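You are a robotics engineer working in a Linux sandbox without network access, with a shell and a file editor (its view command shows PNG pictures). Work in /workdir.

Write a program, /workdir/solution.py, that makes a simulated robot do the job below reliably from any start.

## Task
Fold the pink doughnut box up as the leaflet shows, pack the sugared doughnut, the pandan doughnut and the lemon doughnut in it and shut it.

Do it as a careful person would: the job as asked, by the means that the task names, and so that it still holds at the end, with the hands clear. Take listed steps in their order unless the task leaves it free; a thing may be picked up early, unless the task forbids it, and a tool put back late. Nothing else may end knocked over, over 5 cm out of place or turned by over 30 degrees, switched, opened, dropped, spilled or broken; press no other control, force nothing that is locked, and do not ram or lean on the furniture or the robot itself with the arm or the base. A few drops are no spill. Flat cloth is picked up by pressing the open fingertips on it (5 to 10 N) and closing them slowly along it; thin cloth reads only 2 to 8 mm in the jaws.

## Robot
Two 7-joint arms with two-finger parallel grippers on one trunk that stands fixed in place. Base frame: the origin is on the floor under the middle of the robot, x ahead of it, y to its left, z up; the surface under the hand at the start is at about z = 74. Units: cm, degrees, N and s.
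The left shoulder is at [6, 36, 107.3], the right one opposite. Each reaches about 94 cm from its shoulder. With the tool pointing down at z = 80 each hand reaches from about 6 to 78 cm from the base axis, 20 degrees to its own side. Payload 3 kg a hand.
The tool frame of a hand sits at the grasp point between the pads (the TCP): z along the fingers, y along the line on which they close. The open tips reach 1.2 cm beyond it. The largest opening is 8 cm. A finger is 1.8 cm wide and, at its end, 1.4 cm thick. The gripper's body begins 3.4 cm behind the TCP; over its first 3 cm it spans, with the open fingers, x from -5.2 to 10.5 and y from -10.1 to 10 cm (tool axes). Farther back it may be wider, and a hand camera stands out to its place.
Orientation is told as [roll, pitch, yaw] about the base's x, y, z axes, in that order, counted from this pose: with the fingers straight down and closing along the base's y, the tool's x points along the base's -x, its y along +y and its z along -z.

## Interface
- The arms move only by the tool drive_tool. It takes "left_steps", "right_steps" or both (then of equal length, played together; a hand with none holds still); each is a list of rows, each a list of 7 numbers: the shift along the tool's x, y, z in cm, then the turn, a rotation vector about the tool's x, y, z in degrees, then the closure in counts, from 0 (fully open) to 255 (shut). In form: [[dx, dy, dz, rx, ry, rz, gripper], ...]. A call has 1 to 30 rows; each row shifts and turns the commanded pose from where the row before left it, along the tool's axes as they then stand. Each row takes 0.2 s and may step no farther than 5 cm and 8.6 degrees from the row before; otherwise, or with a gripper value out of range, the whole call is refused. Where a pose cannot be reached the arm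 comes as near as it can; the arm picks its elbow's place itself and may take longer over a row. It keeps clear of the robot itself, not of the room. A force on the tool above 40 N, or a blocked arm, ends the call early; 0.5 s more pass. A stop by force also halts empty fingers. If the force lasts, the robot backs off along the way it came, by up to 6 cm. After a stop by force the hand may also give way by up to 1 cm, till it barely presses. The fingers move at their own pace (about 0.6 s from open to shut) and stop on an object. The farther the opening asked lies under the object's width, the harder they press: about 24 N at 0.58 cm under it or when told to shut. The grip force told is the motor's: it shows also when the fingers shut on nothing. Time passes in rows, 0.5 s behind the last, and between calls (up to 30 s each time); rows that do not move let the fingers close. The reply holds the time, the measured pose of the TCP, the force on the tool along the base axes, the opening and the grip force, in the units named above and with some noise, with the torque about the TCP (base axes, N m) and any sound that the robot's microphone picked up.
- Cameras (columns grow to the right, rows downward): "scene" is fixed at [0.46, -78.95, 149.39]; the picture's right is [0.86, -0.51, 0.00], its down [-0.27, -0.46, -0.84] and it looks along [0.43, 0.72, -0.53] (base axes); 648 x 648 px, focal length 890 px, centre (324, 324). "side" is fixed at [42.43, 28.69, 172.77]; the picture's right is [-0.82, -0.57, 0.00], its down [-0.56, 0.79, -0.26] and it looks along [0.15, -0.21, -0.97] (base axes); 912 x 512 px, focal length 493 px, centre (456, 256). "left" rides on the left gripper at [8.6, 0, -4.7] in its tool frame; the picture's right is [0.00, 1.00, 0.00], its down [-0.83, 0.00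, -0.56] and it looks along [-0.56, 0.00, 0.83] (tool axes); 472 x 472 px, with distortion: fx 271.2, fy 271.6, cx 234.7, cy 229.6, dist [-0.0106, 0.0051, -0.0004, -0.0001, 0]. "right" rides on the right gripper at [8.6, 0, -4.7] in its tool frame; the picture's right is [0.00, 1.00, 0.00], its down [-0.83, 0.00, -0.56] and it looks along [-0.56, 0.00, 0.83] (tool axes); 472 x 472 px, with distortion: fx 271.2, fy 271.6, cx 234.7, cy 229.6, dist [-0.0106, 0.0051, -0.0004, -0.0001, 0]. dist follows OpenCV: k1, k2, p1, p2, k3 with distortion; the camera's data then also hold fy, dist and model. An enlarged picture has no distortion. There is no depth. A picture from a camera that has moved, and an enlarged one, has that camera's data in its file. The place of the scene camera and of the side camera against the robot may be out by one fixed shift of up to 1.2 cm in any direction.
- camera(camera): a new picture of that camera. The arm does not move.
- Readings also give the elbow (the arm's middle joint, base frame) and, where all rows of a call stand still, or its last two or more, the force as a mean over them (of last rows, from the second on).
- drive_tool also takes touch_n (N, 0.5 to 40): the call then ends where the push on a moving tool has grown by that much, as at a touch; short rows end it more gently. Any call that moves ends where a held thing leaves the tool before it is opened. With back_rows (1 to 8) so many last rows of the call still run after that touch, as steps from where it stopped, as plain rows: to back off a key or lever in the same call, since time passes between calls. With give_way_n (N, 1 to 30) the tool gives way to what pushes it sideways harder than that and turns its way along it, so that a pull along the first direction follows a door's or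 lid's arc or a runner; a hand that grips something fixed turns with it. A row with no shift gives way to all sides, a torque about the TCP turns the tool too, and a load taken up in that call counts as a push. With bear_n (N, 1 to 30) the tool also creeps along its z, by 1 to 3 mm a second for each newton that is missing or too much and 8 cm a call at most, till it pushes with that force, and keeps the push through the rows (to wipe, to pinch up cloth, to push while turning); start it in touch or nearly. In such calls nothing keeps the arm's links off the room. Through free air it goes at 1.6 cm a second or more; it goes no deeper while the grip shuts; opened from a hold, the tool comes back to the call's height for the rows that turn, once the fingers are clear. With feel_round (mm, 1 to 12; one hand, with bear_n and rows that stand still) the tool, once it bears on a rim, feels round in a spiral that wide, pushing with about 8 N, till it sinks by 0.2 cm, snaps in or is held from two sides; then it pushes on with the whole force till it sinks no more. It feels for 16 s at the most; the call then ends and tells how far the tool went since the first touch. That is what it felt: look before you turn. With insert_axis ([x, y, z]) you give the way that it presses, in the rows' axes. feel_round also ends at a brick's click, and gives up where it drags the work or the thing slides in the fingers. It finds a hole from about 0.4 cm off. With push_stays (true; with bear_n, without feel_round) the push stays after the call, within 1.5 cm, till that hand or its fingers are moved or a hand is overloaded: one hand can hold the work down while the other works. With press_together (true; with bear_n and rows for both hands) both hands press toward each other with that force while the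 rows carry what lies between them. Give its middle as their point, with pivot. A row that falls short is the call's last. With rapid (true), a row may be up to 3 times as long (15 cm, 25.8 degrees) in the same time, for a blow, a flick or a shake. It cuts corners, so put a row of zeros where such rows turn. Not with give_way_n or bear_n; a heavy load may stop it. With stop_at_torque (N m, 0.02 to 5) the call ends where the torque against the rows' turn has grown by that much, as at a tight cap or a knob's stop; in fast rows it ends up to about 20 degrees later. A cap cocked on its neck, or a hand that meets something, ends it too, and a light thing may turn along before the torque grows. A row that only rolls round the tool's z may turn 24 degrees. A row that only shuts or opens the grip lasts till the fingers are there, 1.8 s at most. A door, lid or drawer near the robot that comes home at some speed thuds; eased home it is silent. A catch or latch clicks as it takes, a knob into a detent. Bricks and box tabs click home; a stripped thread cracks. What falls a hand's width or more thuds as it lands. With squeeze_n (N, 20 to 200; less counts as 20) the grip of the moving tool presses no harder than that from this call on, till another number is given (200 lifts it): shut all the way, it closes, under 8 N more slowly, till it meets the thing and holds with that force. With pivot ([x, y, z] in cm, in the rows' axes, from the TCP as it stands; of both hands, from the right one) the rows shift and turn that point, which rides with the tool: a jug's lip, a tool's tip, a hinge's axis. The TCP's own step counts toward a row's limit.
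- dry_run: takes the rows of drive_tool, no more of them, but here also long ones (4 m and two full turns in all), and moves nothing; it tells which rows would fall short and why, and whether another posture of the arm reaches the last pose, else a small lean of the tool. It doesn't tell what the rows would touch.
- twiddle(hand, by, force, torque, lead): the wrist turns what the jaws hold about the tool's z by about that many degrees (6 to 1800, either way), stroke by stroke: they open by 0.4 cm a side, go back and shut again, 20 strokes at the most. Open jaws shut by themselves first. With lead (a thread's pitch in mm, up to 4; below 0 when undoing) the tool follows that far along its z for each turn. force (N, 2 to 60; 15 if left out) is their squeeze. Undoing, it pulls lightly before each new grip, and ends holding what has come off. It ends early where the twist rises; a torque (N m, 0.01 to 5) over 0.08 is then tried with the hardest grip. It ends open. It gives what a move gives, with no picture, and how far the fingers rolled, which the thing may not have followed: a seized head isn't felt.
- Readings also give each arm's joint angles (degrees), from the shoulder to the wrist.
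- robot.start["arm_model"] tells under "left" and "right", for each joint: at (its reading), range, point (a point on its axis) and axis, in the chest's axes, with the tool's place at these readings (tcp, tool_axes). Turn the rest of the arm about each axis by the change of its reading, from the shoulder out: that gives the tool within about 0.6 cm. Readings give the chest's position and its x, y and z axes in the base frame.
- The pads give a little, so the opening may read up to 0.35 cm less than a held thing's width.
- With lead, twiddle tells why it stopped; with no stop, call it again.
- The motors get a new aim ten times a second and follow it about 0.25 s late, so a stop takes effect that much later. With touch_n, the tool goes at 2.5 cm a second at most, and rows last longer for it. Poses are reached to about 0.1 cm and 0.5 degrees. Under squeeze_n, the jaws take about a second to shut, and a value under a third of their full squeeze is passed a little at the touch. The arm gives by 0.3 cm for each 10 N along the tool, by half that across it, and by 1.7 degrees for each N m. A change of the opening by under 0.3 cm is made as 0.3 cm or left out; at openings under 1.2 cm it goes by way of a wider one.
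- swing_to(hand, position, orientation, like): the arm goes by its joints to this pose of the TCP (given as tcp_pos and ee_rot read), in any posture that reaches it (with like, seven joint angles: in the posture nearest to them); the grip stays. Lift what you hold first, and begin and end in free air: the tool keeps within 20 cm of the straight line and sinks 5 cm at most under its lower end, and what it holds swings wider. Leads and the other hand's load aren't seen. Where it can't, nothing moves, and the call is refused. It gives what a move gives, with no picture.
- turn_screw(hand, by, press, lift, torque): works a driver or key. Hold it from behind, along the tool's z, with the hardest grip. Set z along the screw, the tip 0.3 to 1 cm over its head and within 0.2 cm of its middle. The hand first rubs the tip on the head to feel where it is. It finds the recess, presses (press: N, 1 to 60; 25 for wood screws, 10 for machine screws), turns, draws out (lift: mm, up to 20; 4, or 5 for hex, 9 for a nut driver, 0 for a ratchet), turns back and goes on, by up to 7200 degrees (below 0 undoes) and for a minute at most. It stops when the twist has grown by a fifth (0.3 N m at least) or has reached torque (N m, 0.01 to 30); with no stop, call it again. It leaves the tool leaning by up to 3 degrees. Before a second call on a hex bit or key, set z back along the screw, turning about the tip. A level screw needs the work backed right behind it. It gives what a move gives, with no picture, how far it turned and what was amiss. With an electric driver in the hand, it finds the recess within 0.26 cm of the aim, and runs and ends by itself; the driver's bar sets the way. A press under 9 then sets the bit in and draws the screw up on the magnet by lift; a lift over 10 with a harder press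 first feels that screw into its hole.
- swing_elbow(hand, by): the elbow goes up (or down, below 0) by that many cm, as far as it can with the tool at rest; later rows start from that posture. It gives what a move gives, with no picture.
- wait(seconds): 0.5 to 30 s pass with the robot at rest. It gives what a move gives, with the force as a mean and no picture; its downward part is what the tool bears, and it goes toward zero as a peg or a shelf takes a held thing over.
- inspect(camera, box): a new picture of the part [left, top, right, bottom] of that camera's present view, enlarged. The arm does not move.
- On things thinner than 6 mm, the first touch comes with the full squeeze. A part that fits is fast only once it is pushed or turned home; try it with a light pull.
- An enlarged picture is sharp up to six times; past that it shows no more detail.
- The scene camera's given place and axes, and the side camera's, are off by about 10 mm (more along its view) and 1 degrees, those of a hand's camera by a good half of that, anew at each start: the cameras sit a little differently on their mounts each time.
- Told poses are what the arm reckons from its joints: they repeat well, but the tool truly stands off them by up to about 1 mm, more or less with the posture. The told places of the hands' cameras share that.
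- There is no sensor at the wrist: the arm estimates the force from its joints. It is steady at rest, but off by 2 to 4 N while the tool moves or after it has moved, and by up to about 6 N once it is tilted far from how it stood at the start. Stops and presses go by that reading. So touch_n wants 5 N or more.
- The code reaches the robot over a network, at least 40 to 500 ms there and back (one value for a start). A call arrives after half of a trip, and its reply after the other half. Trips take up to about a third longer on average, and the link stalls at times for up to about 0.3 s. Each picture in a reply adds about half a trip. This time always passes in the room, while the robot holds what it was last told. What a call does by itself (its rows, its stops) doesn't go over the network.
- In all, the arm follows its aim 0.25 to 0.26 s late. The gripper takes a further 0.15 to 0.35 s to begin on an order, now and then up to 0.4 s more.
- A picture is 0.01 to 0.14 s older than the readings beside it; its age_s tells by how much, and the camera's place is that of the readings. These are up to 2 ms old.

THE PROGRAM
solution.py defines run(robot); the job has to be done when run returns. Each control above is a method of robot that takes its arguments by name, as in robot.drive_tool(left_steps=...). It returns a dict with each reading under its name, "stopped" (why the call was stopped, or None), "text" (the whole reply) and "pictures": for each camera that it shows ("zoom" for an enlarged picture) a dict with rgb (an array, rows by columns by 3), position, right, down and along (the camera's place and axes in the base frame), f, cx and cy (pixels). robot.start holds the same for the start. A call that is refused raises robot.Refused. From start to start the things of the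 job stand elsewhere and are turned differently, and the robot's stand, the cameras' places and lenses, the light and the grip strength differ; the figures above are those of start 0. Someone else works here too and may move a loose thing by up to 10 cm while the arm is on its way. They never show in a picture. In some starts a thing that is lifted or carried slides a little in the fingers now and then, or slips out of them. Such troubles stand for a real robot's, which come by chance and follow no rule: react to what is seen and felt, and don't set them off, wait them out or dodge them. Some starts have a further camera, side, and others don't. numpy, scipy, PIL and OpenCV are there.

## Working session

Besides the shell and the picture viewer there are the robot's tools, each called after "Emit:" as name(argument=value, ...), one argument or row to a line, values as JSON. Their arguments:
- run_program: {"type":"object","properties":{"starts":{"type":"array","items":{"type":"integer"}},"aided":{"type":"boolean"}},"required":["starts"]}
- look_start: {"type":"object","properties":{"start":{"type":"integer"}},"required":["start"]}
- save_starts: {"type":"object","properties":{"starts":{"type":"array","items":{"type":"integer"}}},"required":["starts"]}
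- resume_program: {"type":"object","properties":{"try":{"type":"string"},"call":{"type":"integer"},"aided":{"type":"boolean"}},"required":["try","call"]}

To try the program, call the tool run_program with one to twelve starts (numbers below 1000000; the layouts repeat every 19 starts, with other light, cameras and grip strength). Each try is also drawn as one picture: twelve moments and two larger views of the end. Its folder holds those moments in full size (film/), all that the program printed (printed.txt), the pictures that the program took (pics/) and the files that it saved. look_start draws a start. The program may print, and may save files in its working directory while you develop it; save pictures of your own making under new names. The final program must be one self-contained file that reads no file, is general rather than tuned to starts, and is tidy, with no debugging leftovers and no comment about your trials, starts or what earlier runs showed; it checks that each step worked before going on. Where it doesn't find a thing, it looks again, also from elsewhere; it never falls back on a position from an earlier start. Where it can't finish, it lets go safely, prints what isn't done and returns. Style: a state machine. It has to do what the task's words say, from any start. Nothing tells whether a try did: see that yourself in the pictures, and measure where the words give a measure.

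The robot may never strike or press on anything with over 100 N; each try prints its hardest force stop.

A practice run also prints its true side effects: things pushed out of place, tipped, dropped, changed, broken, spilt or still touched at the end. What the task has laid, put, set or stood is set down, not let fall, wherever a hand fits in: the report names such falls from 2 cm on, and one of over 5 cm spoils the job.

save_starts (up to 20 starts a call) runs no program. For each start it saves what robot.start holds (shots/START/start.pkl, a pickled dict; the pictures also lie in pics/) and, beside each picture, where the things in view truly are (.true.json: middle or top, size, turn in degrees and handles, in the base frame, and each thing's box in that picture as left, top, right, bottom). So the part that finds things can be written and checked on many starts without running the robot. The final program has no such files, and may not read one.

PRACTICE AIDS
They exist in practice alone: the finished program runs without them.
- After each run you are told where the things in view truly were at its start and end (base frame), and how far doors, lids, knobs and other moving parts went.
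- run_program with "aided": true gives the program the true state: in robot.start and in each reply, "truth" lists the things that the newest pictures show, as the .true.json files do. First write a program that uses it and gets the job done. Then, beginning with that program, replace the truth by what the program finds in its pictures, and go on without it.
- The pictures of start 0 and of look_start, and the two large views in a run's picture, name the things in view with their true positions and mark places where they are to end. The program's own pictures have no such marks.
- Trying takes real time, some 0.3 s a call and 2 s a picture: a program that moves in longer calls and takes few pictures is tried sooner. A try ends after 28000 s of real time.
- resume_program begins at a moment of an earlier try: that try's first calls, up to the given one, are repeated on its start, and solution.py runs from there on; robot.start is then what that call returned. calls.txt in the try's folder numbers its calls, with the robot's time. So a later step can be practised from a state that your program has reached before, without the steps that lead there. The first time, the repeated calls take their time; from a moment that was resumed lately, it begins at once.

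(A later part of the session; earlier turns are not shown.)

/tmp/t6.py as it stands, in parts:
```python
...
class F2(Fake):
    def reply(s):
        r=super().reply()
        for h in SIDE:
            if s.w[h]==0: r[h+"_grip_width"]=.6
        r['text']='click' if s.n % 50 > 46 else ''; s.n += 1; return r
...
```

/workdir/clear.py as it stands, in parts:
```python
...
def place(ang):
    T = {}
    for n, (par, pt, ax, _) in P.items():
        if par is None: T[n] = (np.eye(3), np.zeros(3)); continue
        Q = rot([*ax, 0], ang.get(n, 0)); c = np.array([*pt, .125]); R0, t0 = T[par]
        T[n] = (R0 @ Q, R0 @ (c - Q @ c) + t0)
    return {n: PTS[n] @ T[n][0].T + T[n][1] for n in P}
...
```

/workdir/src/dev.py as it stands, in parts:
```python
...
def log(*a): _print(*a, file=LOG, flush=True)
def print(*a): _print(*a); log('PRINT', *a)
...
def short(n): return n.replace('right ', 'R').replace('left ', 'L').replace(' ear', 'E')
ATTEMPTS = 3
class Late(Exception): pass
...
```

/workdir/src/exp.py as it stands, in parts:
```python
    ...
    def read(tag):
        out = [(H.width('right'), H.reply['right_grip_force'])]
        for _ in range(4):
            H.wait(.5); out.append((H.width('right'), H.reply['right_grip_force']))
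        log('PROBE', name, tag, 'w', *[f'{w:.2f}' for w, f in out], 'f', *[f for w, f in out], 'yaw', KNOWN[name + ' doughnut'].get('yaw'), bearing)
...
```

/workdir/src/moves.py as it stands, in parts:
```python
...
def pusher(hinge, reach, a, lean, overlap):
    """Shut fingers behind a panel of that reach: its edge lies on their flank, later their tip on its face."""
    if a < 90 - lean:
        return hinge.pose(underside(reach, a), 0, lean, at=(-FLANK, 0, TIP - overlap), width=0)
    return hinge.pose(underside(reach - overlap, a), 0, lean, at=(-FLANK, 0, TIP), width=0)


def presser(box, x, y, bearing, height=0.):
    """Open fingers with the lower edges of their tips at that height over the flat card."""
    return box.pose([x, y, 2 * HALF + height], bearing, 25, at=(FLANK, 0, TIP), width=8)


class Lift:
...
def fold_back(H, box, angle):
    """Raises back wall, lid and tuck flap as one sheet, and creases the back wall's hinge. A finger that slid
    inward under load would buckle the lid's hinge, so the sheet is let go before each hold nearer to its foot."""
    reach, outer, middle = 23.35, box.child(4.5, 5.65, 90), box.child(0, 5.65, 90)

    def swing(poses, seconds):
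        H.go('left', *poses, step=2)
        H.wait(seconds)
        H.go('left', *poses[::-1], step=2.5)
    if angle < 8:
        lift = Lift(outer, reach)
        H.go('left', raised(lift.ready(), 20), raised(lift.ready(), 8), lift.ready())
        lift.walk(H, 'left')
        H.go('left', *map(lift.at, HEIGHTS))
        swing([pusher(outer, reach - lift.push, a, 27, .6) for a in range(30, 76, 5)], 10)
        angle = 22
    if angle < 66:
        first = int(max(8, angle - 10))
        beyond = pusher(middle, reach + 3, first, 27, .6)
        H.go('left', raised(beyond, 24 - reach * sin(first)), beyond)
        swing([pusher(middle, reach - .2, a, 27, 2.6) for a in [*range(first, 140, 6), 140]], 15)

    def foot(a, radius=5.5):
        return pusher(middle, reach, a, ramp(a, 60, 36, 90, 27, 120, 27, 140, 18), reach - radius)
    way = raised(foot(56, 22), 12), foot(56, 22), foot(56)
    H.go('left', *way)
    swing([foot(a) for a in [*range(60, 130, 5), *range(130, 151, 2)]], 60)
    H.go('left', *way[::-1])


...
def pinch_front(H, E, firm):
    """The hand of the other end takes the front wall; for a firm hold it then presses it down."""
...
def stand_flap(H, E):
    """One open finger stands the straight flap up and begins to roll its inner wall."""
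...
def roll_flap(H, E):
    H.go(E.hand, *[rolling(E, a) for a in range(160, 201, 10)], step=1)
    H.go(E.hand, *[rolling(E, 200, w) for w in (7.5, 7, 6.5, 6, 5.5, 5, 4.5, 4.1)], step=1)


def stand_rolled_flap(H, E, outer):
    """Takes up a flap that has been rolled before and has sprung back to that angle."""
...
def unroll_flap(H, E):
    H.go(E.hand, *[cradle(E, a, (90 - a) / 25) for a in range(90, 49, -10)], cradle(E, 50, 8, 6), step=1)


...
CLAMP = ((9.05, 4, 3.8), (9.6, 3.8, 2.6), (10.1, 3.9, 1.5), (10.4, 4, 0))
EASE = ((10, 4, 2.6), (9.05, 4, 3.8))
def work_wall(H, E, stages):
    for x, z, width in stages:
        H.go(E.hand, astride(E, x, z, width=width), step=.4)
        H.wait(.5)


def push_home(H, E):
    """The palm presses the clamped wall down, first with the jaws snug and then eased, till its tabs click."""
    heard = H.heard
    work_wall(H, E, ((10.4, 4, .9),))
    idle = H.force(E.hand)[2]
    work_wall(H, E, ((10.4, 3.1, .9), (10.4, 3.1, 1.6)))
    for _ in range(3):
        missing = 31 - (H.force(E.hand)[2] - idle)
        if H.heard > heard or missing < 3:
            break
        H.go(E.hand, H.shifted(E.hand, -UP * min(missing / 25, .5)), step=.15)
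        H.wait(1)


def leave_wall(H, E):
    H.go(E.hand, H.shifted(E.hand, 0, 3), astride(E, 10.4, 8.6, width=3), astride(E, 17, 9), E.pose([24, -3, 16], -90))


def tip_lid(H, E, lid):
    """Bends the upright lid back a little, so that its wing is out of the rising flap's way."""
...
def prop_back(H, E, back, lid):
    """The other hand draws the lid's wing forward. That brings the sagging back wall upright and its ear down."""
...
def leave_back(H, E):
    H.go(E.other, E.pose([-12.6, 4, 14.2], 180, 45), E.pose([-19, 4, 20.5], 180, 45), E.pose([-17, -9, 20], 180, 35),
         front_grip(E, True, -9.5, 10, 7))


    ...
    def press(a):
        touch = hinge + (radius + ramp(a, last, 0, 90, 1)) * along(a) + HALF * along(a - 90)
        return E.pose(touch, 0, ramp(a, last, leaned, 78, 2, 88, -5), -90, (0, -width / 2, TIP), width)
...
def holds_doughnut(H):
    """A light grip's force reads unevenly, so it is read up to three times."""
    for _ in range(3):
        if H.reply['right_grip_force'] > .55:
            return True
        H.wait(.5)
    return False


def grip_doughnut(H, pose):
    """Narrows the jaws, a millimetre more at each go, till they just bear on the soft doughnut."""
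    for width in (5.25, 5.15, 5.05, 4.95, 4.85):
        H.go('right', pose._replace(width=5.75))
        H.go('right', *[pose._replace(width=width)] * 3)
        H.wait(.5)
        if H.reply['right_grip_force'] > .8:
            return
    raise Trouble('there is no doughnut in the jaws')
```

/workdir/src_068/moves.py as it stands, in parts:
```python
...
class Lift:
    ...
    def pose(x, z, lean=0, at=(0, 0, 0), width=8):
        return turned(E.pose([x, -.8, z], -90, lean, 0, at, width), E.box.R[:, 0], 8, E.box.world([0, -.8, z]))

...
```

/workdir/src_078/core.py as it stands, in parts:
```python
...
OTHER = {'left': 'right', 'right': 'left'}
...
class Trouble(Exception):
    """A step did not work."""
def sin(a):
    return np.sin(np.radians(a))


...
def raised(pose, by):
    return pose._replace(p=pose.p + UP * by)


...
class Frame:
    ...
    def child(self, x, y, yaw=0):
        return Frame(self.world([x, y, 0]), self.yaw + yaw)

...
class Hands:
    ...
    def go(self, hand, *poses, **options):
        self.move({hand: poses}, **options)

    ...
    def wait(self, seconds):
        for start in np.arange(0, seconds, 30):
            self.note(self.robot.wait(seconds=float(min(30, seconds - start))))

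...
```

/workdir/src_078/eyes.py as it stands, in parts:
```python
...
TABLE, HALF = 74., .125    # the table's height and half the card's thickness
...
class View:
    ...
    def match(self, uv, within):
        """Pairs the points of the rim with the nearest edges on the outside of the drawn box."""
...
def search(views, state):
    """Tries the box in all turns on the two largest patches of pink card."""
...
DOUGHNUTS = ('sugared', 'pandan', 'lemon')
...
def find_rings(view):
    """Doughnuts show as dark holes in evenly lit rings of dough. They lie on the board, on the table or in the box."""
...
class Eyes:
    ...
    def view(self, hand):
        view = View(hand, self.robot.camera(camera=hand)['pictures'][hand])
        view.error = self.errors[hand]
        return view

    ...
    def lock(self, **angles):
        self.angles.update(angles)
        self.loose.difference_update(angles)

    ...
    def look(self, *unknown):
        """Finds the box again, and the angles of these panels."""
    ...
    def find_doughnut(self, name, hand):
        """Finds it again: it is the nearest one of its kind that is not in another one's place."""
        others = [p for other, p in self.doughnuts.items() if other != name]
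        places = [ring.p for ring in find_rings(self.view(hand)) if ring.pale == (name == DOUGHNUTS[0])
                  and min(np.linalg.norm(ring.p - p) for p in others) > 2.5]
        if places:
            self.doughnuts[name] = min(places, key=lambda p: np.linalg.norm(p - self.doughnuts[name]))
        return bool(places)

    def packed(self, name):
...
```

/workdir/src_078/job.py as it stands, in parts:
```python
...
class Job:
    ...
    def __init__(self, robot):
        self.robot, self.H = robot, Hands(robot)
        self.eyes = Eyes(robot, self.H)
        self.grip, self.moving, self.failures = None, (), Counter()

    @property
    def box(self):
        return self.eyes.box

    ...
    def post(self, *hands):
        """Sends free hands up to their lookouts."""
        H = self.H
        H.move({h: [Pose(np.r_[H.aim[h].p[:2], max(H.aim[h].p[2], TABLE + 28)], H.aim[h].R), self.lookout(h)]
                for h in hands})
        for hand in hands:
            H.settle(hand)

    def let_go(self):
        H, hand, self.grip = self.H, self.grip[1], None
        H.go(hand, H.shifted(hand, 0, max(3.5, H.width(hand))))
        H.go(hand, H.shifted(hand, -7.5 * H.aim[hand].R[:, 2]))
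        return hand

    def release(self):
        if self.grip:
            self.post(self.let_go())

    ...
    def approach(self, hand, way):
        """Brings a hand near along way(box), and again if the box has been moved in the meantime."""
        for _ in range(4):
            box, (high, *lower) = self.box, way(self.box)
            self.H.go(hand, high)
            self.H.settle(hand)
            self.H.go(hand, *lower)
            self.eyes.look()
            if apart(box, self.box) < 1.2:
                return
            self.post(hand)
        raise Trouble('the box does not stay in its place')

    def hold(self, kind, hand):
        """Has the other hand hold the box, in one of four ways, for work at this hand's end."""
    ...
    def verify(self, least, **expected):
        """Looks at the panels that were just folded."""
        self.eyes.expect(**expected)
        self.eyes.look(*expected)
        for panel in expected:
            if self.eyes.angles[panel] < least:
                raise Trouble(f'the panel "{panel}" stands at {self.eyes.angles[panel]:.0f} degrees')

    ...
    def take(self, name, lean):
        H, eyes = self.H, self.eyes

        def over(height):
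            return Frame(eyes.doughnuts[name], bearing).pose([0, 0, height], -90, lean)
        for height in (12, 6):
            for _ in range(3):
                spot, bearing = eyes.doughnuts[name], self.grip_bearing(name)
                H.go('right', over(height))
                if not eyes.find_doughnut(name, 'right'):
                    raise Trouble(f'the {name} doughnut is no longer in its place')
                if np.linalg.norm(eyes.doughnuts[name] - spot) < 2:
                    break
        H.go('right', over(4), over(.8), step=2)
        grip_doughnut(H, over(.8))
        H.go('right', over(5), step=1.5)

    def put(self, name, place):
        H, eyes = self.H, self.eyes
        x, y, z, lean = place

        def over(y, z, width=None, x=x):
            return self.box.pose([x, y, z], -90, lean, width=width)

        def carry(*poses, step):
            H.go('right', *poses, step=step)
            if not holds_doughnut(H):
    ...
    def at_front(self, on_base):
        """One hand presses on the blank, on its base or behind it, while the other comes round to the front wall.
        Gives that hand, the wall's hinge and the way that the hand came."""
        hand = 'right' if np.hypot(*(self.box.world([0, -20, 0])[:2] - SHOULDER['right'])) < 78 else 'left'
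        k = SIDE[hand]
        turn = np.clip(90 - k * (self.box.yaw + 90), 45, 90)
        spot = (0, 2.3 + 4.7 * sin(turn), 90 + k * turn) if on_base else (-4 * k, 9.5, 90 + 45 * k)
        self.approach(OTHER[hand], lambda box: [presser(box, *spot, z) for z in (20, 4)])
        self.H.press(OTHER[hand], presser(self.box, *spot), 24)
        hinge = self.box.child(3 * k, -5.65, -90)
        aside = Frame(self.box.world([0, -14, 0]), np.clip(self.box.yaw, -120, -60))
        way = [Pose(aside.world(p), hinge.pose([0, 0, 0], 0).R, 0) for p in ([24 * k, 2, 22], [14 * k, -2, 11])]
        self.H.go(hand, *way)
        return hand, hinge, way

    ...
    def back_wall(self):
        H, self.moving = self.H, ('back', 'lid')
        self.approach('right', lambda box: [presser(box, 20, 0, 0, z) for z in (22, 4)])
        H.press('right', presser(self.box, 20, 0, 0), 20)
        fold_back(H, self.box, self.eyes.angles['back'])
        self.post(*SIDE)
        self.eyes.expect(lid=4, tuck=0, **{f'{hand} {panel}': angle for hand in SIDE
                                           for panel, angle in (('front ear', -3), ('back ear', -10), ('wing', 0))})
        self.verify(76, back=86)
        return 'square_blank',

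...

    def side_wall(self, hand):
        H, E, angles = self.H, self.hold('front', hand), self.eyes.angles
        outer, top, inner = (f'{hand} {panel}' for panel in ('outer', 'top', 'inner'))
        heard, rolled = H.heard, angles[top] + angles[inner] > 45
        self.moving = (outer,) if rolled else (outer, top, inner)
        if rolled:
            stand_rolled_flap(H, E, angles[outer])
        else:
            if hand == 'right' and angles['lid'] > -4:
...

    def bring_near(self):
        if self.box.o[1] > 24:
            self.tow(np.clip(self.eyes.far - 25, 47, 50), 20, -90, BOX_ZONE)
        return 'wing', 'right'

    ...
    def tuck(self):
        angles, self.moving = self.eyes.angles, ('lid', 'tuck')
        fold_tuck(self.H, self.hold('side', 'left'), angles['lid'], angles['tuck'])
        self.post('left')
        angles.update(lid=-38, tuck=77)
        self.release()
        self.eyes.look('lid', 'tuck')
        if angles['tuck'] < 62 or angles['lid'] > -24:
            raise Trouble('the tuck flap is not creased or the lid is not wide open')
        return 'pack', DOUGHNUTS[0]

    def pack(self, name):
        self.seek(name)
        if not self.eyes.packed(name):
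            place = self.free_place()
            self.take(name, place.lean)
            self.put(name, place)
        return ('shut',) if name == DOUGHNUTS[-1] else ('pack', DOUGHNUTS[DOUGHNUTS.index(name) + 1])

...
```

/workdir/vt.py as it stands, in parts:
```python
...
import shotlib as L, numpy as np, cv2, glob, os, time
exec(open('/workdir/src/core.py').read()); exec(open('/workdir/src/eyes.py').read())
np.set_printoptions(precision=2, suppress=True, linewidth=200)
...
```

```bash
cd /workdir && python3 - <<'EOF'
import re
def sub(path, old, new):
    s = open(path).read()
    assert s.count(old) == 1, (path, old, s.count(old))
    open(path, 'w').write(s.replace(old, new))
M, J, E = 'src/moves.py', 'src/job.py', 'src/eyes.py'
sub(M, """    reach, outer, middle = 23.35, box.child(4.5, 5.65, 90), box.child(0, 5.65, 90)
""", """    reach, outer, middle, above = 23.35, box.child(4.5, 5.65, 90), box.child(0, 5.65, 90), 70
""")
sub(M, """        swing([pusher(outer, reach - lift.push, a, 27, .6) for a in range(30, 76, 5)], 10)
        angle = 22
    if angle < 66:
        first = int(max(8, angle - 10))
        beyond = pusher(middle, reach + 3, first, 27, .6)
        H.go('left', raised(beyond, 24 - reach * sin(first)), beyond)
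""", """        swing([pusher(outer.child(.3 - lift.push, 0), reach - .3, a, 27, .6) for a in range(30, 76, 5)], 10)
        above, angle = 27, 22
    if angle < 66:
        first = int(max(8, angle - 10))
        H.go('left', *[pusher(middle, reach + 3, a, 27, .6) for a in np.linspace(above, first, 4)])
""")
sub(M, '''    """A light grip's force reads unevenly, so it is read up to three times."""
    for _ in range(3):
        if H.reply['right_grip_force'] > .55:
''', '''    """A light grip's force reads unevenly, so it is read up to four times."""
    for _ in range(4):
        if H.reply['right_grip_force'] > .25:
''')
sub(M, '''    """Narrows the jaws, a millimetre more at each go, till they just bear on the soft doughnut."""
    for width in (5.25, 5.15, 5.05, 4.95, 4.85):
        H.go('right', pose._replace(width=5.75))
        H.go('right', *[pose._replace(width=width)] * 3)
        H.wait(.5)
        if H.reply['right_grip_force'] > .8:
            return
''', '''    """Narrows the jaws till they just bear on the soft doughnut."""
    for width in (5.05, 4.9):
        H.go('right', *[pose._replace(width=5.75)] * 3)
        H.go('right', *[pose._replace(width=width)] * 3)
        H.wait(.5)
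        if holds_doughnut(H):
            return
''')
sub(E, '''        """Finds it again: it is the nearest one of its kind that is not in another one's place."""
        others = [p for other, p in self.doughnuts.items() if other != name]
        places = [ring.p for ring in find_rings(self.view(hand)) if ring.pale == (name == DOUGHNUTS[0])
                  and min(np.linalg.norm(ring.p - p) for p in others) > 2.5]
        if places:
            self.doughnuts[name] = min(places, key=lambda p: np.linalg.norm(p - self.doughnuts[name]))
        return bool(places)
''', '''        """Finds it again: it is the nearest one that is not in another one's place, and of its kind if there is
        such a one. Upside down, all kinds look alike."""
        last, others = self.doughnuts[name], [p for other, p in self.doughnuts.items() if other != name]
        rings = [r for r in find_rings(self.view(hand)) if min(np.linalg.norm(r.p - p) for p in others) > 2.5]
        if rings:
            self.doughnuts[name] = min(rings, key=lambda r: (r.pale != (name == DOUGHNUTS[0]), np.linalg.norm(r.p - last))).p
        return bool(rings)
''')
sub(J, """        self.grip, self.moving, self.failures = None, (), Counter()
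""", """        self.grip = None       # how the box is held, and by which hand
        self.moving = ()       # the panels that the present state works on
        self.heard = 0         # the clicks that were heard before the present wall was begun
        self.failures = Counter()
""")
sub(J, """        self.H.press(OTHER[hand], presser(self.box, *spot), 24)
""", """        self.H.press(OTHER[hand], presser(self.box, *spot), 24)
        self.grip = 'press', OTHER[hand]
""")
sub(J, """        H.press('right', presser(self.box, 20, 0, 0), 20)
""", """        H.press('right', presser(self.box, 20, 0, 0), 20)
        self.grip = 'press', 'right'
""")
sub(J, '''        """Sends free hands up to their lookouts."""
        H = self.H
''', '''        """Sends hands that are free, or only press on the box, up to their lookouts."""
        H = self.H
        if self.grip and self.grip[1] in hands:
            self.grip = None
''')
s = open(J).read()
a, b = s.index("    def side_wall(self, hand):"), s.index("    def bring_near(self):")
s = s[:a] + '''    def double_wall(self, hand):
        """Rolls the side flap over the ears and presses its tabs into the base."""
        H, E, angles = self.H, self.hold('front', hand), self.eyes.angles
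        outer, top, inner = (f'{hand} {panel}' for panel in ('outer', 'top', 'inner'))
        rolled = angles[top] + angles[inner] > 45
        self.moving = (outer,) if rolled else (outer, top, inner)
        if rolled:
            stand_rolled_flap(H, E, angles[outer])
        else:
            if hand == 'right' and angles['lid'] > -4:
                tip_lid(H, E, angles['lid'])
                angles['lid'] = -8
            stand_flap(H, E)
        if hand == 'left':
            self.let_go()
            prop_back(H, E, angles['back'], angles['lid'])
        if not rolled:
            roll_flap(H, E)
        self.eyes.lock(**{top: 90, inner: 90})
        self.moving = outer,
        for _ in range(3):
            work_wall(H, E, CLAMP)
            if not self.grip:
                leave_back(H, E)
                pinch_front(H, E, True)
                self.grip = 'front', E.other
            if H.width(hand) < 1.3:
                push_home(H, E)
            if H.heard == self.heard:
                work_wall(H, E, EASE)
            if H.heard > self.heard:
                angles.update(front=90, back=90)
                return leave_wall(H, E)
        unroll_flap(H, E)

    def side_wall(self, hand):
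        H, outer = self.H, hand + ' outer'
        if self.eyes.angles[outer] < 78:
            self.heard = H.heard
        if H.heard == self.heard:
            self.double_wall(hand)
            self.post(hand)
        self.verify(78, **{outer: 90})
        if H.heard == self.heard and self.failures['side_wall', hand] < 2:
            raise Trouble('the tabs have not clicked into their slots')
        self.eyes.lock(front=90, back=90, **{outer: 90, hand + ' front ear': 90, hand + ' back ear': 90})
        return ('raise_flap', 'right') if hand == 'left' else ('bring_near',)

''' + s[b:]
open(J, 'w').write(s)
sub(J, """        angles.update(lid=-38, tuck=77)
        self.release()
        self.eyes.look('lid', 'tuck')
""", """        angles.update(lid=-38, tuck=77)
        self.moving = 'lid',
        self.release()
        self.eyes.look('lid')
""")
sub(J, """        self.eyes.look('lid', 'tuck')
        angles = self.eyes.angles
""", """        self.eyes.look('lid')
        angles = self.eyes.angles
""")
sub(J, """            for _ in range(3):
                spot, bearing""", """            for _ in range(4):
                spot, bearing""")
sub(J, "np.linalg.norm(eyes.doughnuts[name] - spot) < 2:", "np.linalg.norm(eyes.doughnuts[name] - spot) < .7:")
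sub(J, """        H.go('right', over(5), step=1.5)
""", """        H.go('right', over(5), step=1.5)
        return over(1)

    def set_back(self, pose):
        \"\"\"A doughnut that is still in the fingers goes back to where it was taken from.\"\"\"
        H = self.H
        if holds_doughnut(H):
            height = max(H.aim['right'].p[2], TABLE + 11.5)
            H.go('right', raised(H.aim['right'], height - H.aim['right'].p[2]), raised(pose, height - pose.p[2]), pose, step=2)
            H.go('right', *[pose._replace(width=6.5)] * 3)
""")
sub(J, """            self.take(name, place.lean)
            self.put(name, place)
""", """            taken = self.take(name, place.lean)
            try:
                self.put(name, place)
            except Trouble:
                self.set_back(taken)
                raise
""")
EOF
./w 078_start133 14 140 210 | head -120
```

```text
14 approach t19 R(-0.2,5.5,21.9)F(-2,-2,0)w8.0 
15 approach t20 R(-0.3,5.3,5.7)F(-1,-1,2)w8.0 
   look [ 0.09 -0.01] -0.6 [0.95] 
17 press t22 R(-0.3,5.3,2.5)F(-1,-1,1)w8.0 
18 press t23 R(-0.3,5.3,1.7)F(4,-1,11)w8.0 
19 press t24 R(-0.3,5.3,1.7)F(5,-1,16)w8.0 
20 press t25 R(-0.4,5.3,1.7)F(7,-0,19)w8.0 
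21 press t26 R(-0.4,5.3,1.7)F(8,-0,23)w8.0 
22 at_front t28 L(-22.2,-21.9,21.9)F(1,1,0)w0.0 
   ! 22 stopped in row 7 (right hand): the force on the tool passed its limit at 40 N 
PRINT raise_front: stopped in row 7 (right hand): the force on the tool passed its limit at 40 N 
23 withdraw t28 L(-22.2,-21.8,21.9)F(1,1,-0)w0.0 box(-0.3,0.0,0.2)y1 
24 withdraw t30 L(-22.3,-21.8,29.9)F(0,-0,-1)w0.0 box(-0.3,0.0,0.2)y1 
25 withdraw t31 R(-0.5,5.3,1.8)F(-1,-1,0)w8.0 box(-0.3,0.0,0.2)y1 
26 withdraw t32 R(2.0,7.7,9.0)F(-2,-2,0)w8.0 box(-0.3,0.0,0.2)y1 
27 withdraw t34 L(-7.5,-20.5,35.0)F(0,1,-1)w8.0 box(-0.3,0.0,0.2)y1 
28 withdraw t36 R(17.3,13.4,34.9)F(-1,-2,1)w8.0 box(-0.3,0.0,0.2)y1 
   look [0.12 0.01] -0.6 [0.96] front=-1/0 
31 approach t39 R(-0.1,5.4,21.7)F(-0,-1,2)w8.0 
32 approach t40 R(-0.2,5.4,5.8)F(-0,-0,2)w8.0 
   look [ 0.1  -0.03] -0.6 [0.95] 
34 press t41 R(-0.2,5.3,2.7)F(1,-1,3)w8.0 
35 press t43 R(-0.3,5.4,1.8)F(-1,-1,10)w8.0 
36 press t44 R(-0.3,5.4,1.7)F(2,-0,15)w8.0 
37 press t45 R(-0.3,5.4,1.7)F(4,0,20)w8.0 
38 press t46 R(-0.3,5.4,1.7)F(6,0,22)w8.0 
39 at_front t48 L(-11.8,-21.4,11.1)F(1,1,0)w0.0 
40 lift_front t50 L(-2.50,-14.43,3.83)F(2,0,-0)w0.0 
41 walk t51 L(-2.57,-14.49,1.75)F(2,1,-0)w0.0 
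42 walk t53 L(-2.54,-14.46,1.26)F(5,-0,5)w0.0 
43 walk t54 L(-2.59,-14.50,1.41)F(2,1,-1)w0.0 
44 walk t56 L(-2.62,-13.96,1.40)F(2,-0,-1)w0.0 
45 walk t57 L(-2.58,-13.60,1.27)F(1,-1,1)w0.0 
46 walk t58 L(-2.53,-13.49,1.31)F(1,-0,-1)w0.0 
47 walk t58 L(-2.49,-13.24,1.30)F(1,0,-1)w0.0 
48 walk t59 L(-2.58,-13.19,1.27)F(2,-1,1)w0.0 
49 walk t60 L(-2.58,-13.14,1.28)F(-0,-4,-1)w0.0 
50 walk t61 L(-2.55,-13.11,1.27)F(-0,-8,-1)w0.0 
51 walk t63 L(-2.96,-12.76,1.65)F(1,0,-2)w0.0 box(-0.3,0.3,0.1)y-0 
   ! 51 stopped in row 9 (right hand): the force on the tool passed its limit at 40 N 
52 walk t65 L(-3.33,-12.82,1.63)F(2,-5,-2)w0.0 R(-0.48,5.58,1.74)F(0,2,21)w8.0 box(-0.4,0.3,0.1)y-0 
53 lift_front t69 L(-3.00,-9.60,5.48)F(2,0,1)w0.0 box(-0.4,0.3,0.1)y-0 
54 lift_front t72 L(-2.97,-15.08,2.92)F(2,2,-1)w0.0 box(-0.4,0.3,0.1)y-0 
55 raise_front t74 L(-22.8,-21.8,22.0)F(2,1,-1)w0.0 box(-0.4,0.3,0.1)y-0 
56 post t78 L(-7.8,-20.4,35.0)F(1,1,-1)w8.0 R(17.4,13.3,34.8)F(-1,0,1)w8.0 box(-0.3,0.3,0.2)y-0 
   look [0.12 0.09] -0.5 [0.95] front=-1/0 
PRINT raise_front: the panel "front" stands at -1 degrees
59 withdraw t80 L(-7.3,-20.6,35.0)F(2,-0,-0)w8.0 
60 withdraw t82 R(17.2,13.6,35.0)F(-2,-1,1)w8.0 
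   look [0.12 0.09] -0.4 [0.96] front=-1/0 
63 approach t84 R(-0.1,5.4,21.8)F(1,0,2)w8.0 
64 approach t86 R(-0.3,5.4,5.9)F(-0,-2,1)w8.0 
   look [0.1  0.03] -0.4 [0.94] 
66 press t87 R(-0.3,5.5,2.6)F(1,-2,1)w8.0 
67 press t88 R(-0.4,5.4,1.8)F(2,1,10)w8.0 
68 press t90 R(-0.4,5.4,1.8)F(4,1,15)w8.0 
69 press t90 R(-0.4,5.4,1.8)F(6,2,20)w8.0 
70 press t91 R(-0.4,5.4,1.8)F(7,2,22)w8.0 
71 at_front t94 L(-11.8,-21.5,11.0)F(1,1,-0)w0.0 
72 lift_front t95 L(-2.73,-14.38,3.85)F(2,1,-0)w0.0 
73 walk t98 L(-2.80,-14.32,1.62)F(1,1,-0)w0.0 
74 walk t99 L(-2.71,-14.29,1.26)F(2,0,5)w0.0 
75 walk t100 L(-2.69,-14.34,1.35)F(1,1,-1)w0.0 
76 walk t102 L(-2.71,-13.86,1.32)F(1,-0,-0)w0.0 
77 walk t103 L(-2.73,-13.44,1.29)F(1,-0,-0)w0.0 
78 walk t104 L(-2.69,-13.32,1.33)F(1,-0,-0)w0.0 
79 walk t104 L(-2.69,-13.19,1.27)F(1,-2,-0)w0.0 
80 walk t105 L(-2.69,-13.16,1.28)F(3,-5,-0)w0.0 
81 walk t108 L(-3.26,-12.99,1.62)F(3,-4,-2)w0.0 box(-0.3,0.0,0.1)y-1 front=5
82 lift_front t109 L(-3.07,-12.99,1.83)F(1,1,-1)w0.0 box(-0.4,0.4,0.1)y-1 front=1
   ! 82 stopped in row 5 (right hand): the force on the tool passed its limit at 40 N 
83 lift_front t113 L(-2.96,-9.83,5.46)F(2,0,1)w0.0 R(-0.53,5.56,1.75)F(-1,-3,21)w8.0 box(-0.4,0.4,0.1)y-1 
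84 lift_front t115 L(-2.90,-15.01,2.92)F(1,1,0)w0.0 box(-0.4,0.4,0.1)y-1 
85 raise_front t118 L(-22.7,-22.0,22.0)F(1,1,-1)w0.0 box(-0.4,0.4,0.1)y-1 
86 post t122 L(-7.5,-20.6,35.0)F(1,2,0)w8.0 R(17.0,13.7,34.8)F(0,-1,1)w8.0 box(-0.3,0.5,0.2)y-1 
87 settle* t124 L(-7.5,-20.6,35.0)F(0,2,-0)w8.0 box(-0.3,0.5,0.2)y-1 
   look [0.12 0.06] -0.5 [0.95] front=-0/1 
PRINT raise_front: the panel "front" stands at -0 degrees
90 withdraw t126 L(-6.9,-20.7,34.9)F(1,-1,1)w8.0 
91 withdraw t128 R(16.9,14.0,35.1)F(-2,-1,-0)w8.0 
PRINT Not done: raise_front and all that comes after it.
real seconds 213.04877400398254 cpu 5.182860246
```

```bash
cd /workdir && cat > /tmp/j2.py <<'EOF'
import re,glob
for d in sorted(glob.glob('runs/07[1238]_start*')):
    try: L=open(d+'/log.txt').read().split('\n')
    except: continue
    st=int(d.split('start')[1]); out=[]; cur=None
    for i,l in enumerate(L):
        m=re.match(r'(\d+) (\w+)/(\S*)press t(\d+) ([LR])\(([^)]*)\)F\(([^)]*)\)',l)
        if m and m.group(2) in('raise_front','front_wall','back_wall'):
            if cur and cur['last']==i-1: cur.update(last=i,F=m.group(7),t=int(m.group(4)),p=m.group(6))
            else:
                cur=dict(state=m.group(2),last=i,F=m.group(7),t=int(m.group(4)),h=m.group(5),p=m.group(6),j=[]); out.append(cur)
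        if cur and 'passed its limit' in l and l.startswith('   !'):
            p=L[i-1]; mm=re.match(r'\d+ (\S+) t(\d+)',p)
            if mm and mm.group(1).split('/')[0]==cur['state']:
                cur['j'].append(f"{mm.group(1).split('/')[-1]}+{int(mm.group(2))-cur['t']}s:{re.search(r'[(](\w+) hand',l).group(1)[0] if 'hand' in l else '?'}")
    print(d[5:],'L%d'%(st%19),' | '.join(f"{c['state'][:5]} {c['h']}({c['F']}) {' '.join(c['j'])}" for c in out))
EOF
python3 /tmp/j2.py 2>&1 | cut -c1-230
```

```text
071_start10 L10 raise L(2,-7,24)  | front L(3,-8,21)  | back_ R(-1,-6,24) 
071_start11 L11 raise L(-3,-1,24)  | front L(-4,-4,25) 
071_start12 L12 raise L(2,-6,22) walk+21s:l | front L(1,-11,21)  | back_ R(-1,-6,17) 
071_start13 L13 raise L(1,-6,21) walk+17s:l | raise L(2,-8,26)  | front L(1,-8,23)  | back_ R(-3,-3,18) 
071_start14 L14 raise L(-4,-0,21)  | front L(-4,-2,21)  | back_ R(-3,-3,18) 
071_start16 L16 raise L(3,-6,28)  | front L(2,-8,22)  | back_ R(-0,-5,16) 
071_start17 L17 raise L(3,-7,25)  | front L(1,-9,23)  | back_ R(-1,-8,18) 
071_start2 L2 raise L(-3,-3,23)  | front L(-4,-7,22)  | front L(-4,-8,21)  | back_ R(-2,-5,19) 
071_start22 L3 raise L(-2,-2,25) lift_front+21s:l | raise L(-2,-2,26)  | front L(-3,-4,23)  | back_ R(-1,-4,17) 
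071_start27 L8 raise L(3,-8,21) walk+20s:l | front L(3,-8,22)  | back_ R(-5,-5,20) fold_back+29s:l | back_ R(-3,-6,22)  | back_ R(-2,-4,20) 
071_start4 L4 raise L(-0,-1,25) lift_front+23s:l | raise L(1,-4,22)  | front L(0,-7,24) 
071_start7 L7 raise L(-3,-7,26) lift_front+21s:l | raise L(-1,-6,22)  | front L(-1,-7,23)  | back_ R(-1,-8,18) 
072_start1 L1 raise L(4,-5,26)  | front L(2,-8,23)  | front L(4,-7,26)  | front L(3,-7,25) 
072_start18 L18 raise L(-1,-5,22) lift_front+21s:l | raise L(-2,-4,21)  | front L(-2,-8,20)  | back_ R(-1,-6,19) 
072_start21 L2 raise L(-2,-5,23) lift_front+24s:l | raise L(-3,-6,24)  | front L(-4,-7,21)  | back_ R(-0,-6,18) 
072_start23 L4 raise L(-1,-2,20) lift_front+20s:l | raise L(-0,-3,22)  | front L(-1,-4,22)  | back_ R(-0,-5,17) 
072_start26 L7 raise L(-2,-5,21) lift_front+22s:l | raise L(-2,-8,22)  | front L(-4,-8,22)  | back_ R(1,-5,20) 
072_start3 L3 raise L(-3,-5,25)  | front L(-2,-6,24)  | back_ R(-2,-4,18) 
072_start30 L11 raise L(-4,-2,22)  | front L(-5,-4,23)  | back_ R(-1,-9,18) 
072_start31 L12 raise L(4,-7,24)  | front L(3,-9,22)  | back_ R(-1,-7,20) 
072_start35 L16 raise L(2,-7,24) lift_front+22s:l | raise L(3,-6,23)  | front L(3,-7,23)  | front L(1,-7,24)  | back_ R(1,-8,18) 
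072_start46 L8 raise L(2,-10,25)  | front L(1,-11,21)  | back_ R(-1,-4,17) 
073_start114 L0 raise R(7,2,18)  | front R(5,-0,21)  | back_ R(-3,-6,17) 
073_start115 L1 raise L(4,-7,23)  | front L(4,-9,22)  | back_ R(0,-6,19) 
073_start116 L2 raise L(-1,-4,24) walk+18s:l lift_front+27s:l | raise L(-1,-5,25) walk+8s:r | front L(-4,-7,24)  | back_ R(-2,-4,19) 
073_start119 L5 raise L(-0,-6,22) walk+16s:l | front L(-0,-7,22)  | back_ R(-1,-8,17) 
073_start120 L6 raise L(-0,-8,23) walk+17s:l | front L(3,-10,24)  | back_ R(-0,-8,16) 
073_start123 L9 raise R(4,-1,20)  | front R(8,-0,21)  | back_ R(-1,-4,17) 
073_start124 L10 raise L(2,-8,22)  | front L(1,-8,23)  | back_ R(-2,-4,17) 
073_start125 L11 raise L(-3,-2,23)  | raise L(-4,-2,26)  | front L(-2,-2,25)  | back_ R(-1,-6,19) 
073_start126 L12 raise L(2,-8,24) walk+21s:l | raise L(3,-7,24)  | front L(1,-8,24)  | back_ R(-3,-5,15) 
073_start127 L13 raise L(2,-5,23)  | front L(2,-8,25)  | back_ R(-1,-4,18) 
073_start128 L14 raise L(-5,-0,24)  | raise L(-3,2,22)  | raise L(-2,-1,23) 
073_start129 L15 raise L(-3,-3,22) lift_front+24s:l | raise L(-2,-4,23)  | front L(-2,-5,22)  | back_ R(-0,-5,19) 
078_start130 L16 raise L(1,-5,22) walk+20s:l | front L(2,-8,23)  | back_ R(-3,-6,18) fold_back+32s:l | back_ R(-3,-5,20) 
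078_start131 L17 raise L(2,-8,21) lift_front+26s:l | raise L(2,-5,23)  | front L(0,-8,23)  | back_ R(-1,-5,20) 
078_start132 L18 raise L(-5,-7,22) lift_front+21s:l | raise L(-6,-6,23)  | front L(-4,-6,24) crease_front+10s:l | back_ R(-0,-5,17) 
078_start133 L0 raise R(8,-0,23) at_front+2s:r | raise R(6,0,22) walk+17s:r | raise R(7,2,22) lift_front+18s:r
078_start134 L1 raise L(2,-7,21) lift_front+24s:l | raise L(2,-6,19)  | front L(1,-7,20)  | back_ R(-2,-5,19) walk+7s:l
078_start135 L2 raise L(-1,-5,24)  | front L(-3,-8,25)  | front L(-3,-7,23)  | back_ R(-2,-6,20) 
078_start136 L3 raise L(-3,-3,22)  | front L(-2,-5,23)  | back_ R(-1,-7,21) 
078_start137 L4 raise L(-1,-6,20)  | front L(-3,-8,21) crease_front+13s:l | back_ R(-1,-6,19) 
078_start144 L11 raise L(-5,-3,24) lift_front+21s:l | raise L(-3,-2,25)  | front L(-4,-1,23)  | back_ R(-3,-4,16) 
078_start145 L12 raise L(6,-8,25)  | front L(2,-7,25)  | back_ R(2,-5,18) 
078_start147 L14 raise L(-4,-3,22)  | front L(-4,-4,23)  | back_ R(-2,-8,18) 
078_start148 L15 raise L(-5,-6,24)  | front L(-5,-5,23)  | back_ R(-4,-5,20) 
```

```bash
cd /workdir && sed -i 's/^ATTEMPTS = 3$//' src/dev.py && ./build.sh core.py eyes.py moves.py job.py dev.py && timeout 560 python3 /tmp/t5.py "range(19)" 2>&1 | cut -c1-200 | tail -40
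```

```text
0 [51. 20.] to ['[35. 12.]', '[35. 13.]', '[37. 37.]', '[45. 20.]', '[46. 47.]'] | tuck/fold_tuck L:r50 SHORT2.5 j6m0 jump42
1 [51. 23.] to ['[33. 16.]', '[37. 41.]', '[39. 50.]', '[45. 23.]'] | tuck/fold_tuck L:r49 SHORT2.5 j6m0 jump34
2 [51. 20.] to ['[33. 12.]', '[37. 25.]', '[37. 37.]', '[45. 20.]'] | tuck/fold_tuck L:r50 SHORT2.5 j6m0 jump42
3 [51. 20.] to ['[34. 12.]', '[37. 37.]', '[41. 36.]', '[45. 20.]'] | tuck/fold_tuck L:r50 SHORT2.5 j6m0 jump42
4 [49.5 20. ] to ['[33. 22.]', '[37. 41.]', '[37. 47.]', '[43. 47.]', '[44. 20.]', '[44. 26.]'] | tuck/fold_tuck L:r48 SHORT2.2 j6m0 jump36
5 [50. 20.] to ['[37. 18.]', '[37. 43.]', '[37. 47.]', '[44. 20.]', '[45. 26.]', '[45. 47.]'] | tuck/fold_tuck L:r49 SHORT2.0 j6m0 jump38
6 [50. 20.] to ['[37. 45.]', '[39. 20.]', '[44. 20.]', '[45. 28.]', '[45. 43.]', '[45. 49.]'] | tuck/fold_tuck L:r49 SHORT2.0 j6m0 jump38
7 [50. 22.] to ['[37. 50.]', '[38. 25.]', '[44. 22.]', '[45. 34.]', '[45. 55.]', '[48. 48.]'] | tuck/fold_tuck L:r48 SHORT2.8 j6m0 jump31
8 [51. 20.] to ['[37. 15.]', '[37. 40.]', '[42. 41.]', '[45. 20.]'] | tuck/fold_tuck L:r50 SHORT2.5 j6m0 jump42
9 [50. 20.] to ['[44. 20.]', '[45. 26.]', '[45. 46.]', '[46. 44.]', '[48. 19.]', '[53. 46.]'] | tuck/fold_tuck L:r49 SHORT2.0 j6m0 jump38
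10 [50. 20.] to ['[38. 43.]', '[39. 18.]', '[44. 20.]', '[45. 25.]', '[45. 46.]', '[48. 47.]'] | tuck/fold_tuck L:r49 SHORT2.0 j6m0 jump38
11 [50. 26.] to ['[40. 53.]', '[42. 28.]', '[44. 26.]', '[45. 37.]', '[45. 58.]', '[50. 51.]'] | tuck/fold_tuck L:r48 SHORT3.0 j6m0
12 [51. 23.] to ['[33. 20.]', '[37. 39.]', '[37. 45.]', '[45. 23.]'] | tuck/fold_tuck L:r49 SHORT2.5 j6m0 jump34
13 [51. 20.] to ['[33. 12.]', '[37. 37.]', '[37. 44.]', '[45. 20.]'] | tuck/fold_tuck L:r50 SHORT2.5 j6m0 jump42
14 [51. 23.] to ['[37. 12.]', '[37. 37.]', '[42. 35.]', '[45. 23.]'] | tuck/fold_tuck L:r49 SHORT2.5 j6m0 jump34
15 [51. 20.] to ['[37. 12.]', '[37. 37.]', '[42. 34.]', '[45. 20.]'] | tuck/fold_tuck L:r50 SHORT2.5 j6m0 jump42
16 [50. 20.] to ['[36. 24.]', '[37. 49.]', '[39. 48.]', '[44. 20.]', '[45. 26.]', '[45. 47.]'] | tuck/fold_tuck L:r49 SHORT2.0 j6m0 jump38
17 [51. 20.] to ['[37. 41.]', '[38. 16.]', '[39. 40.]', '[45. 20.]'] | tuck/fold_tuck L:r50 SHORT2.5 j6m0 jump42
18 [50. 20.] to ['[37. 47.]', '[39. 22.]', '[44. 20.]', '[45. 31.]', '[45. 45.]', '[45. 52.]'] | tuck/fold_tuck L:r49 SHORT2.0 j6m0 jump38
```

Emit:
run_program(
  starts=[190,192,195,196,197,198,199,200,203,204,205,208],
  aided=true,
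)

```text
start 190: the program ran to its end; ended at 1284 s after 549 calls; force stops 3, the hardest at 40 N; side effects: none; picture: runs/080_start190/film.png
truly, at the start (base frame, cm): pink doughnut box middle [52.3, 26.1, 74.1], turned -143.0 degrees; sugared doughnut middle [53.8, -22.0, 76.3], turned -67.0 degrees; pink doughnut box inside top [52.6, 25.8, 74.3], turned -143.0 degrees; pandan doughnut middle [61.8, -18.5, 76.3], turned -67.0 degrees; lemon doughnut middle [69.9, -15.0, 76.3], turned -67.0 degrees; serving board middle [61.8, -18.5, 74.6], turned -67.0 degrees; pink doughnut box back wall middle [57.6, 18.9, 74.1], turned to -0.0 degrees (shut 90.0, open 0.0); pink doughnut box right lid wing middle [53.1, 4.7, 74.1], turned to 0.0 degrees (shut 90.0, open 0.0); pink doughnut box lid middle [62.8, 11.9, 74.1], turned to -0.0 degrees (shut 90.0, open 0.0); pink doughnut box left back ear middle [68.0, 26.8, 74.1], turned to 0.0 degrees (shut 90.0, open 0.0); pink doughnut box right back ear middle [47.1, 11.3, 74.1], turned to 0.0 degrees (shut 90.0, open 0.0); pink doughnut box front wall middle [47.0, 33.2, 74.1], turned to 0.0 degrees (shut 90.0, open 0.0); pink doughnut box left outer wall middle [63.7, 34.5, 74.1], turned to -0.0 degrees (shut 90.0, open 0.0); pink doughnut box right outer wall middle [41.0, 17.7, 74.1], turned to -0.0 degrees (shut 90.0, open 0.0); pink doughnut box left lid wing middle [72.6, 19.1, 74.1], turned to 0.0 degrees (shut 90.0, open 0.0); pink doughnut box left wall top middle [66.5, 36.6, 74.1], turned to 0.0 degrees (shut 90.0, open 0.0)
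truly, at the end (base frame, cm): pink doughnut box middle [50.3, 20.5, 74.1], turned -90.0 degrees; sugared doughnut middle [51.7, 20.4, 75.4], turned -69.0 degrees; pandan doughnut middle [48.0, 24.7, 75.4], turned -71.0 degrees; lemon doughnut middle [48.2, 16.3, 75.4], turned -71.0 degrees; pink doughnut box left wall top middle [50.3, 31.1, 80.7], turned to 88.2 degrees (shut 90.0, open 0.0); pink doughnut box right wall top middle [50.4, 10.0, 80.7], turned to 84.5 degrees (shut 90.0, open 0.0); pink doughnut box left front ear middle [47.1, 31.0, 77.3], turned to 89.5 degrees (shut 90.0, open 0.0); pink doughnut box left lid wing middle [50.4, 30.2, 78.0], turned to 91.4 degrees (shut 90.0, open 0.0); pink doughnut box left outer wall middle [50.3, 31.4, 77.4], turned to 89.6 degrees (shut 90.0, open 0.0); pink doughnut box right front ear middle [47.2, 10.0, 77.3], turned to 89.5 degrees (shut 90.0, open 0.0); pink doughnut box right lid wing middle [50.5, 11.0, 78.0], turned to 93.9 degrees (shut 90.0, open 0.0); pink doughnut box left inner wall middle [50.3, 30.7, 77.5], turned to 91.2 degrees (shut 90.0, open 0.0); pink doughnut box right outer wall middle [50.4, 9.7, 77.4], turned to 89.6 degrees (shut 90.0, open 0.0); pink doughnut box right inner wall middle [50.4, 10.4, 77.5], turned to 94.9 degrees (shut 90.0, open 0.0); pink doughnut box left back ear middle [53.3, 31.1, 77.2], turned to 89.5 degrees (shut 90.0, open 0.0); pink doughnut box right back ear middle [53.5, 10.0, 77.2], turned to 89.5 degrees (shut 90.0, open 0.0)
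truly, parts that move: pink doughnut box back wall turns from 90 (shut) to 0 (open) degrees: -0 at the start, -0 to 145.7 on the way, 91.2 at the end; pink doughnut box right lid wing turns from 90 (shut) to 0 (open) degrees: 0 at the start, 0 to 157.1 on the way, 93.9 at the end; pink doughnut box lid turns from 90 (shut) to 0 (open) degrees: -0 at the start, -71.5 to 91.2 on the way, 91.2 at the end; pink doughnut box left back ear turns from 90 (shut) to 0 (open) degrees: 0 at the start, -22.4 to 139.1 on the way, 89.5 at the end; pink doughnut box right back ear turns from 90 (shut) to 0 (open) degrees: 0 at the start, -22.4 to 128.9 on the way, 89.5 at the end; pink doughnut box front wall turns from 90 (shut) to 0 (open) degrees: 0 at the start, 0 to 145.3 on the way, 89.2 at the end; pink doughnut box left outer wall turns from 90 (shut) to 0 (open) degrees: -0 at the start, -0 to 90.4 on the way, 89.6 at the end; pink doughnut box right outer wall turns from 90 (shut) to 0 (open) degrees: -0 at the start, -0.4 to 90.4 on the way, 89.6 at the end
raise_front: the panel "front" stands at -1 degrees
raise_front: the panel "front" stands at 0 degrees
pack pandan: the pandan doughnut has slipped out of the fingers
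The box is folded, packed and shut.

start 192: the program ran to its end; ended at 1240 s after 498 calls; force stops 4, the hardest at 40 N; side effects: none; picture: runs/080_start192/film.png
truly, at the start (base frame, cm): pink doughnut box middle [40.0, 4.5, 74.1], turned -85.0 degrees; sugared doughnut middle [48.2, -31.3, 76.3], turned -24.0 degrees; pink doughnut box inside top [40.4, 4.6, 74.3], turned -85.0 degrees; pandan doughnut middle [51.9, -23.3, 76.3], turned -24.0 degrees; lemon doughnut middle [55.5, -15.2, 76.3], turned -24.0 degrees; serving board middle [51.9, -23.3, 74.6], turned -24.0 degrees; pink doughnut box lid middle [57.6, 6.2, 74.1], turned to -0.0 degrees (shut 90.0, open 0.0); pink doughnut box back wall middle [48.9, 5.4, 74.1], turned to -0.0 degrees (shut 90.0, open 0.0); pink doughnut box left lid wing middle [56.4, 18.3, 74.1], turned to 0.0 degrees (shut 90.0, open 0.0); pink doughnut box left back ear middle [47.5, 18.3, 74.1], turned to 0.0 degrees (shut 90.0, open 0.0); pink doughnut box tuck flap middle [65.9, 7.0, 74.1], turned to -0.0 degrees (shut 90.0, open 0.0); pink doughnut box right inner wall middle [42.0, -16.6, 74.1], turned to 0.0 degrees (shut 90.0, open 0.0); pink doughnut box left outer wall middle [38.6, 18.6, 74.1], turned to -0.0 degrees (shut 90.0, open 0.0); pink doughnut box right lid wing middle [58.7, -5.8, 74.1], turned to 0.0 degrees (shut 90.0, open 0.0); pink doughnut box left wall top middle [38.3, 22.1, 74.1], turned to 0.0 degrees (shut 90.0, open 0.0); pink doughnut box right back ear middle [49.9, -7.6, 74.1], turned to 0.0 degrees (shut 90.0, open 0.0)
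truly, at the end (base frame, cm): pink doughnut box middle [49.9, 20.3, 74.1], turned -89.0 degrees; sugared doughnut middle [51.1, 20.4, 75.4], turned -28.0 degrees; pink doughnut box inside top [50.3, 20.3, 74.3], turned -89.0 degrees; pandan doughnut middle [47.7, 24.6, 75.4], turned -28.0 degrees; lemon doughnut middle [47.8, 16.3, 75.4], turned -27.0 degrees; pink doughnut box left wall top middle [49.7, 30.8, 80.7], turned to 87.8 degrees (shut 90.0, open 0.0); pink doughnut box right wall top middle [50.2, 9.8, 80.7], turned to 81.7 degrees (shut 90.0, open 0.0); pink doughnut box left lid wing middle [49.8, 30.0, 78.0], turned to 90.2 degrees (shut 90.0, open 0.0); pink doughnut box left front ear middle [46.5, 30.8, 77.3], turned to 89.5 degrees (shut 90.0, open 0.0); pink doughnut box right front ear middle [47.0, 9.8, 77.3], turned to 89.5 degrees (shut 90.0, open 0.0); pink doughnut box left outer wall middle [49.7, 31.2, 77.4], turned to 89.6 degrees (shut 90.0, open 0.0); pink doughnut box right lid wing middle [50.3, 10.7, 78.0], turned to 91.6 degrees (shut 90.0, open 0.0); pink doughnut box left inner wall middle [49.7, 30.5, 77.5], turned to 91.5 degrees (shut 90.0, open 0.0); pink doughnut box right outer wall middle [50.2, 9.5, 77.4], turned to 89.6 degrees (shut 90.0, open 0.0); pink doughnut box right inner wall middle [50.2, 10.2, 77.6], turned to 97.6 degrees (shut 90.0, open 0.0); pink doughnut box left back ear middle [52.8, 30.9, 77.2], turned to 89.5 degrees (shut 90.0, open 0.0)
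truly, parts that move: pink doughnut box lid turns from 90 (shut) to 0 (open) degrees: -0 at the start, -71.1 to 91.2 on the way, 91.2 at the end; pink doughnut box back wall turns from 90 (shut) to 0 (open) degrees: -0 at the start, -0 to 145.6 on the way, 91.2 at the end; pink doughnut box left lid wing turns from 90 (shut) to 0 (open) degrees: 0 at the start, 0 to 155.8 on the way, 90.2 at the end; pink doughnut box left back ear turns from 90 (shut) to 0 (open) degrees: 0 at the start, -22.3 to 137.1 on the way, 89.5 at the end; pink doughnut box tuck flap turns from 90 (shut) to 0 (open) degrees: -0 at the start, -2 to 126.3 on the way, 88.5 at the end; pink doughnut box right inner wall turns from 90 (shut) to 0 (open) degrees: 0 at the start, -0.3 to 107.2 on the way, 97.6 at the end; pink doughnut box left outer wall turns from 90 (shut) to 0 (open) degrees: -0 at the start, -0 to 90.4 on the way, 89.6 at the end; pink doughnut box right lid wing turns from 90 (shut) to 0 (open) degrees: 0 at the start, 0 to 153.5 on the way, 91.6 at the end
raise_front: the panel "front" stands at 1 degrees
The box is folded, packed and shut.

start 195: the program ran to its end; ended at 1317 s after 559 calls; force stops 1, the hardest at 40 N; side effects: none; picture: runs/080_start195/film.png
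truly, at the start (base frame, cm): pink doughnut box middle [43.1, 25.9, 74.1], turned -90.0 degrees; sugared doughnut middle [41.5, -21.7, 76.3], turned -46.0 degrees; pink doughnut box inside top [43.5, 25.9, 74.3], turned -90.0 degrees; pandan doughnut middle [47.8, -15.5, 76.3], turned -46.0 degrees; lemon doughnut middle [54.1, -9.4, 76.3], turned -46.0 degrees; pink doughnut box back wall middle [52.0, 25.9, 74.1], turned to -0.0 degrees (shut 90.0, open 0.0); pink doughnut box lid middle [60.7, 25.9, 74.1], turned to -0.0 degrees (shut 90.0, open 0.0); pink doughnut box left back ear middle [51.8, 38.9, 74.1], turned to 0.0 degrees (shut 90.0, open 0.0); pink doughnut box left lid wing middle [60.7, 38.0, 74.1], turned to 0.0 degrees (shut 90.0, open 0.0); pink doughnut box right back ear middle [51.9, 12.9, 74.1], turned to 0.0 degrees (shut 90.0, open 0.0); pink doughnut box right lid wing middle [60.8, 13.8, 74.1], turned to 0.0 degrees (shut 90.0, open 0.0); pink doughnut box tuck flap middle [69.1, 26.0, 74.1], turned to -0.0 degrees (shut 90.0, open 0.0); serving board middle [47.8, -15.5, 74.6], turned -46.0 degrees; pink doughnut box left outer wall middle [43.0, 40.0, 74.1], turned to -0.0 degrees (shut 90.0, open 0.0); pink doughnut box right outer wall middle [43.2, 11.8, 74.1], turned to -0.0 degrees (shut 90.0, open 0.0); pink doughnut box front wall middle [34.2, 25.8, 74.1], turned to 0.0 degrees (shut 90.0, open 0.0)
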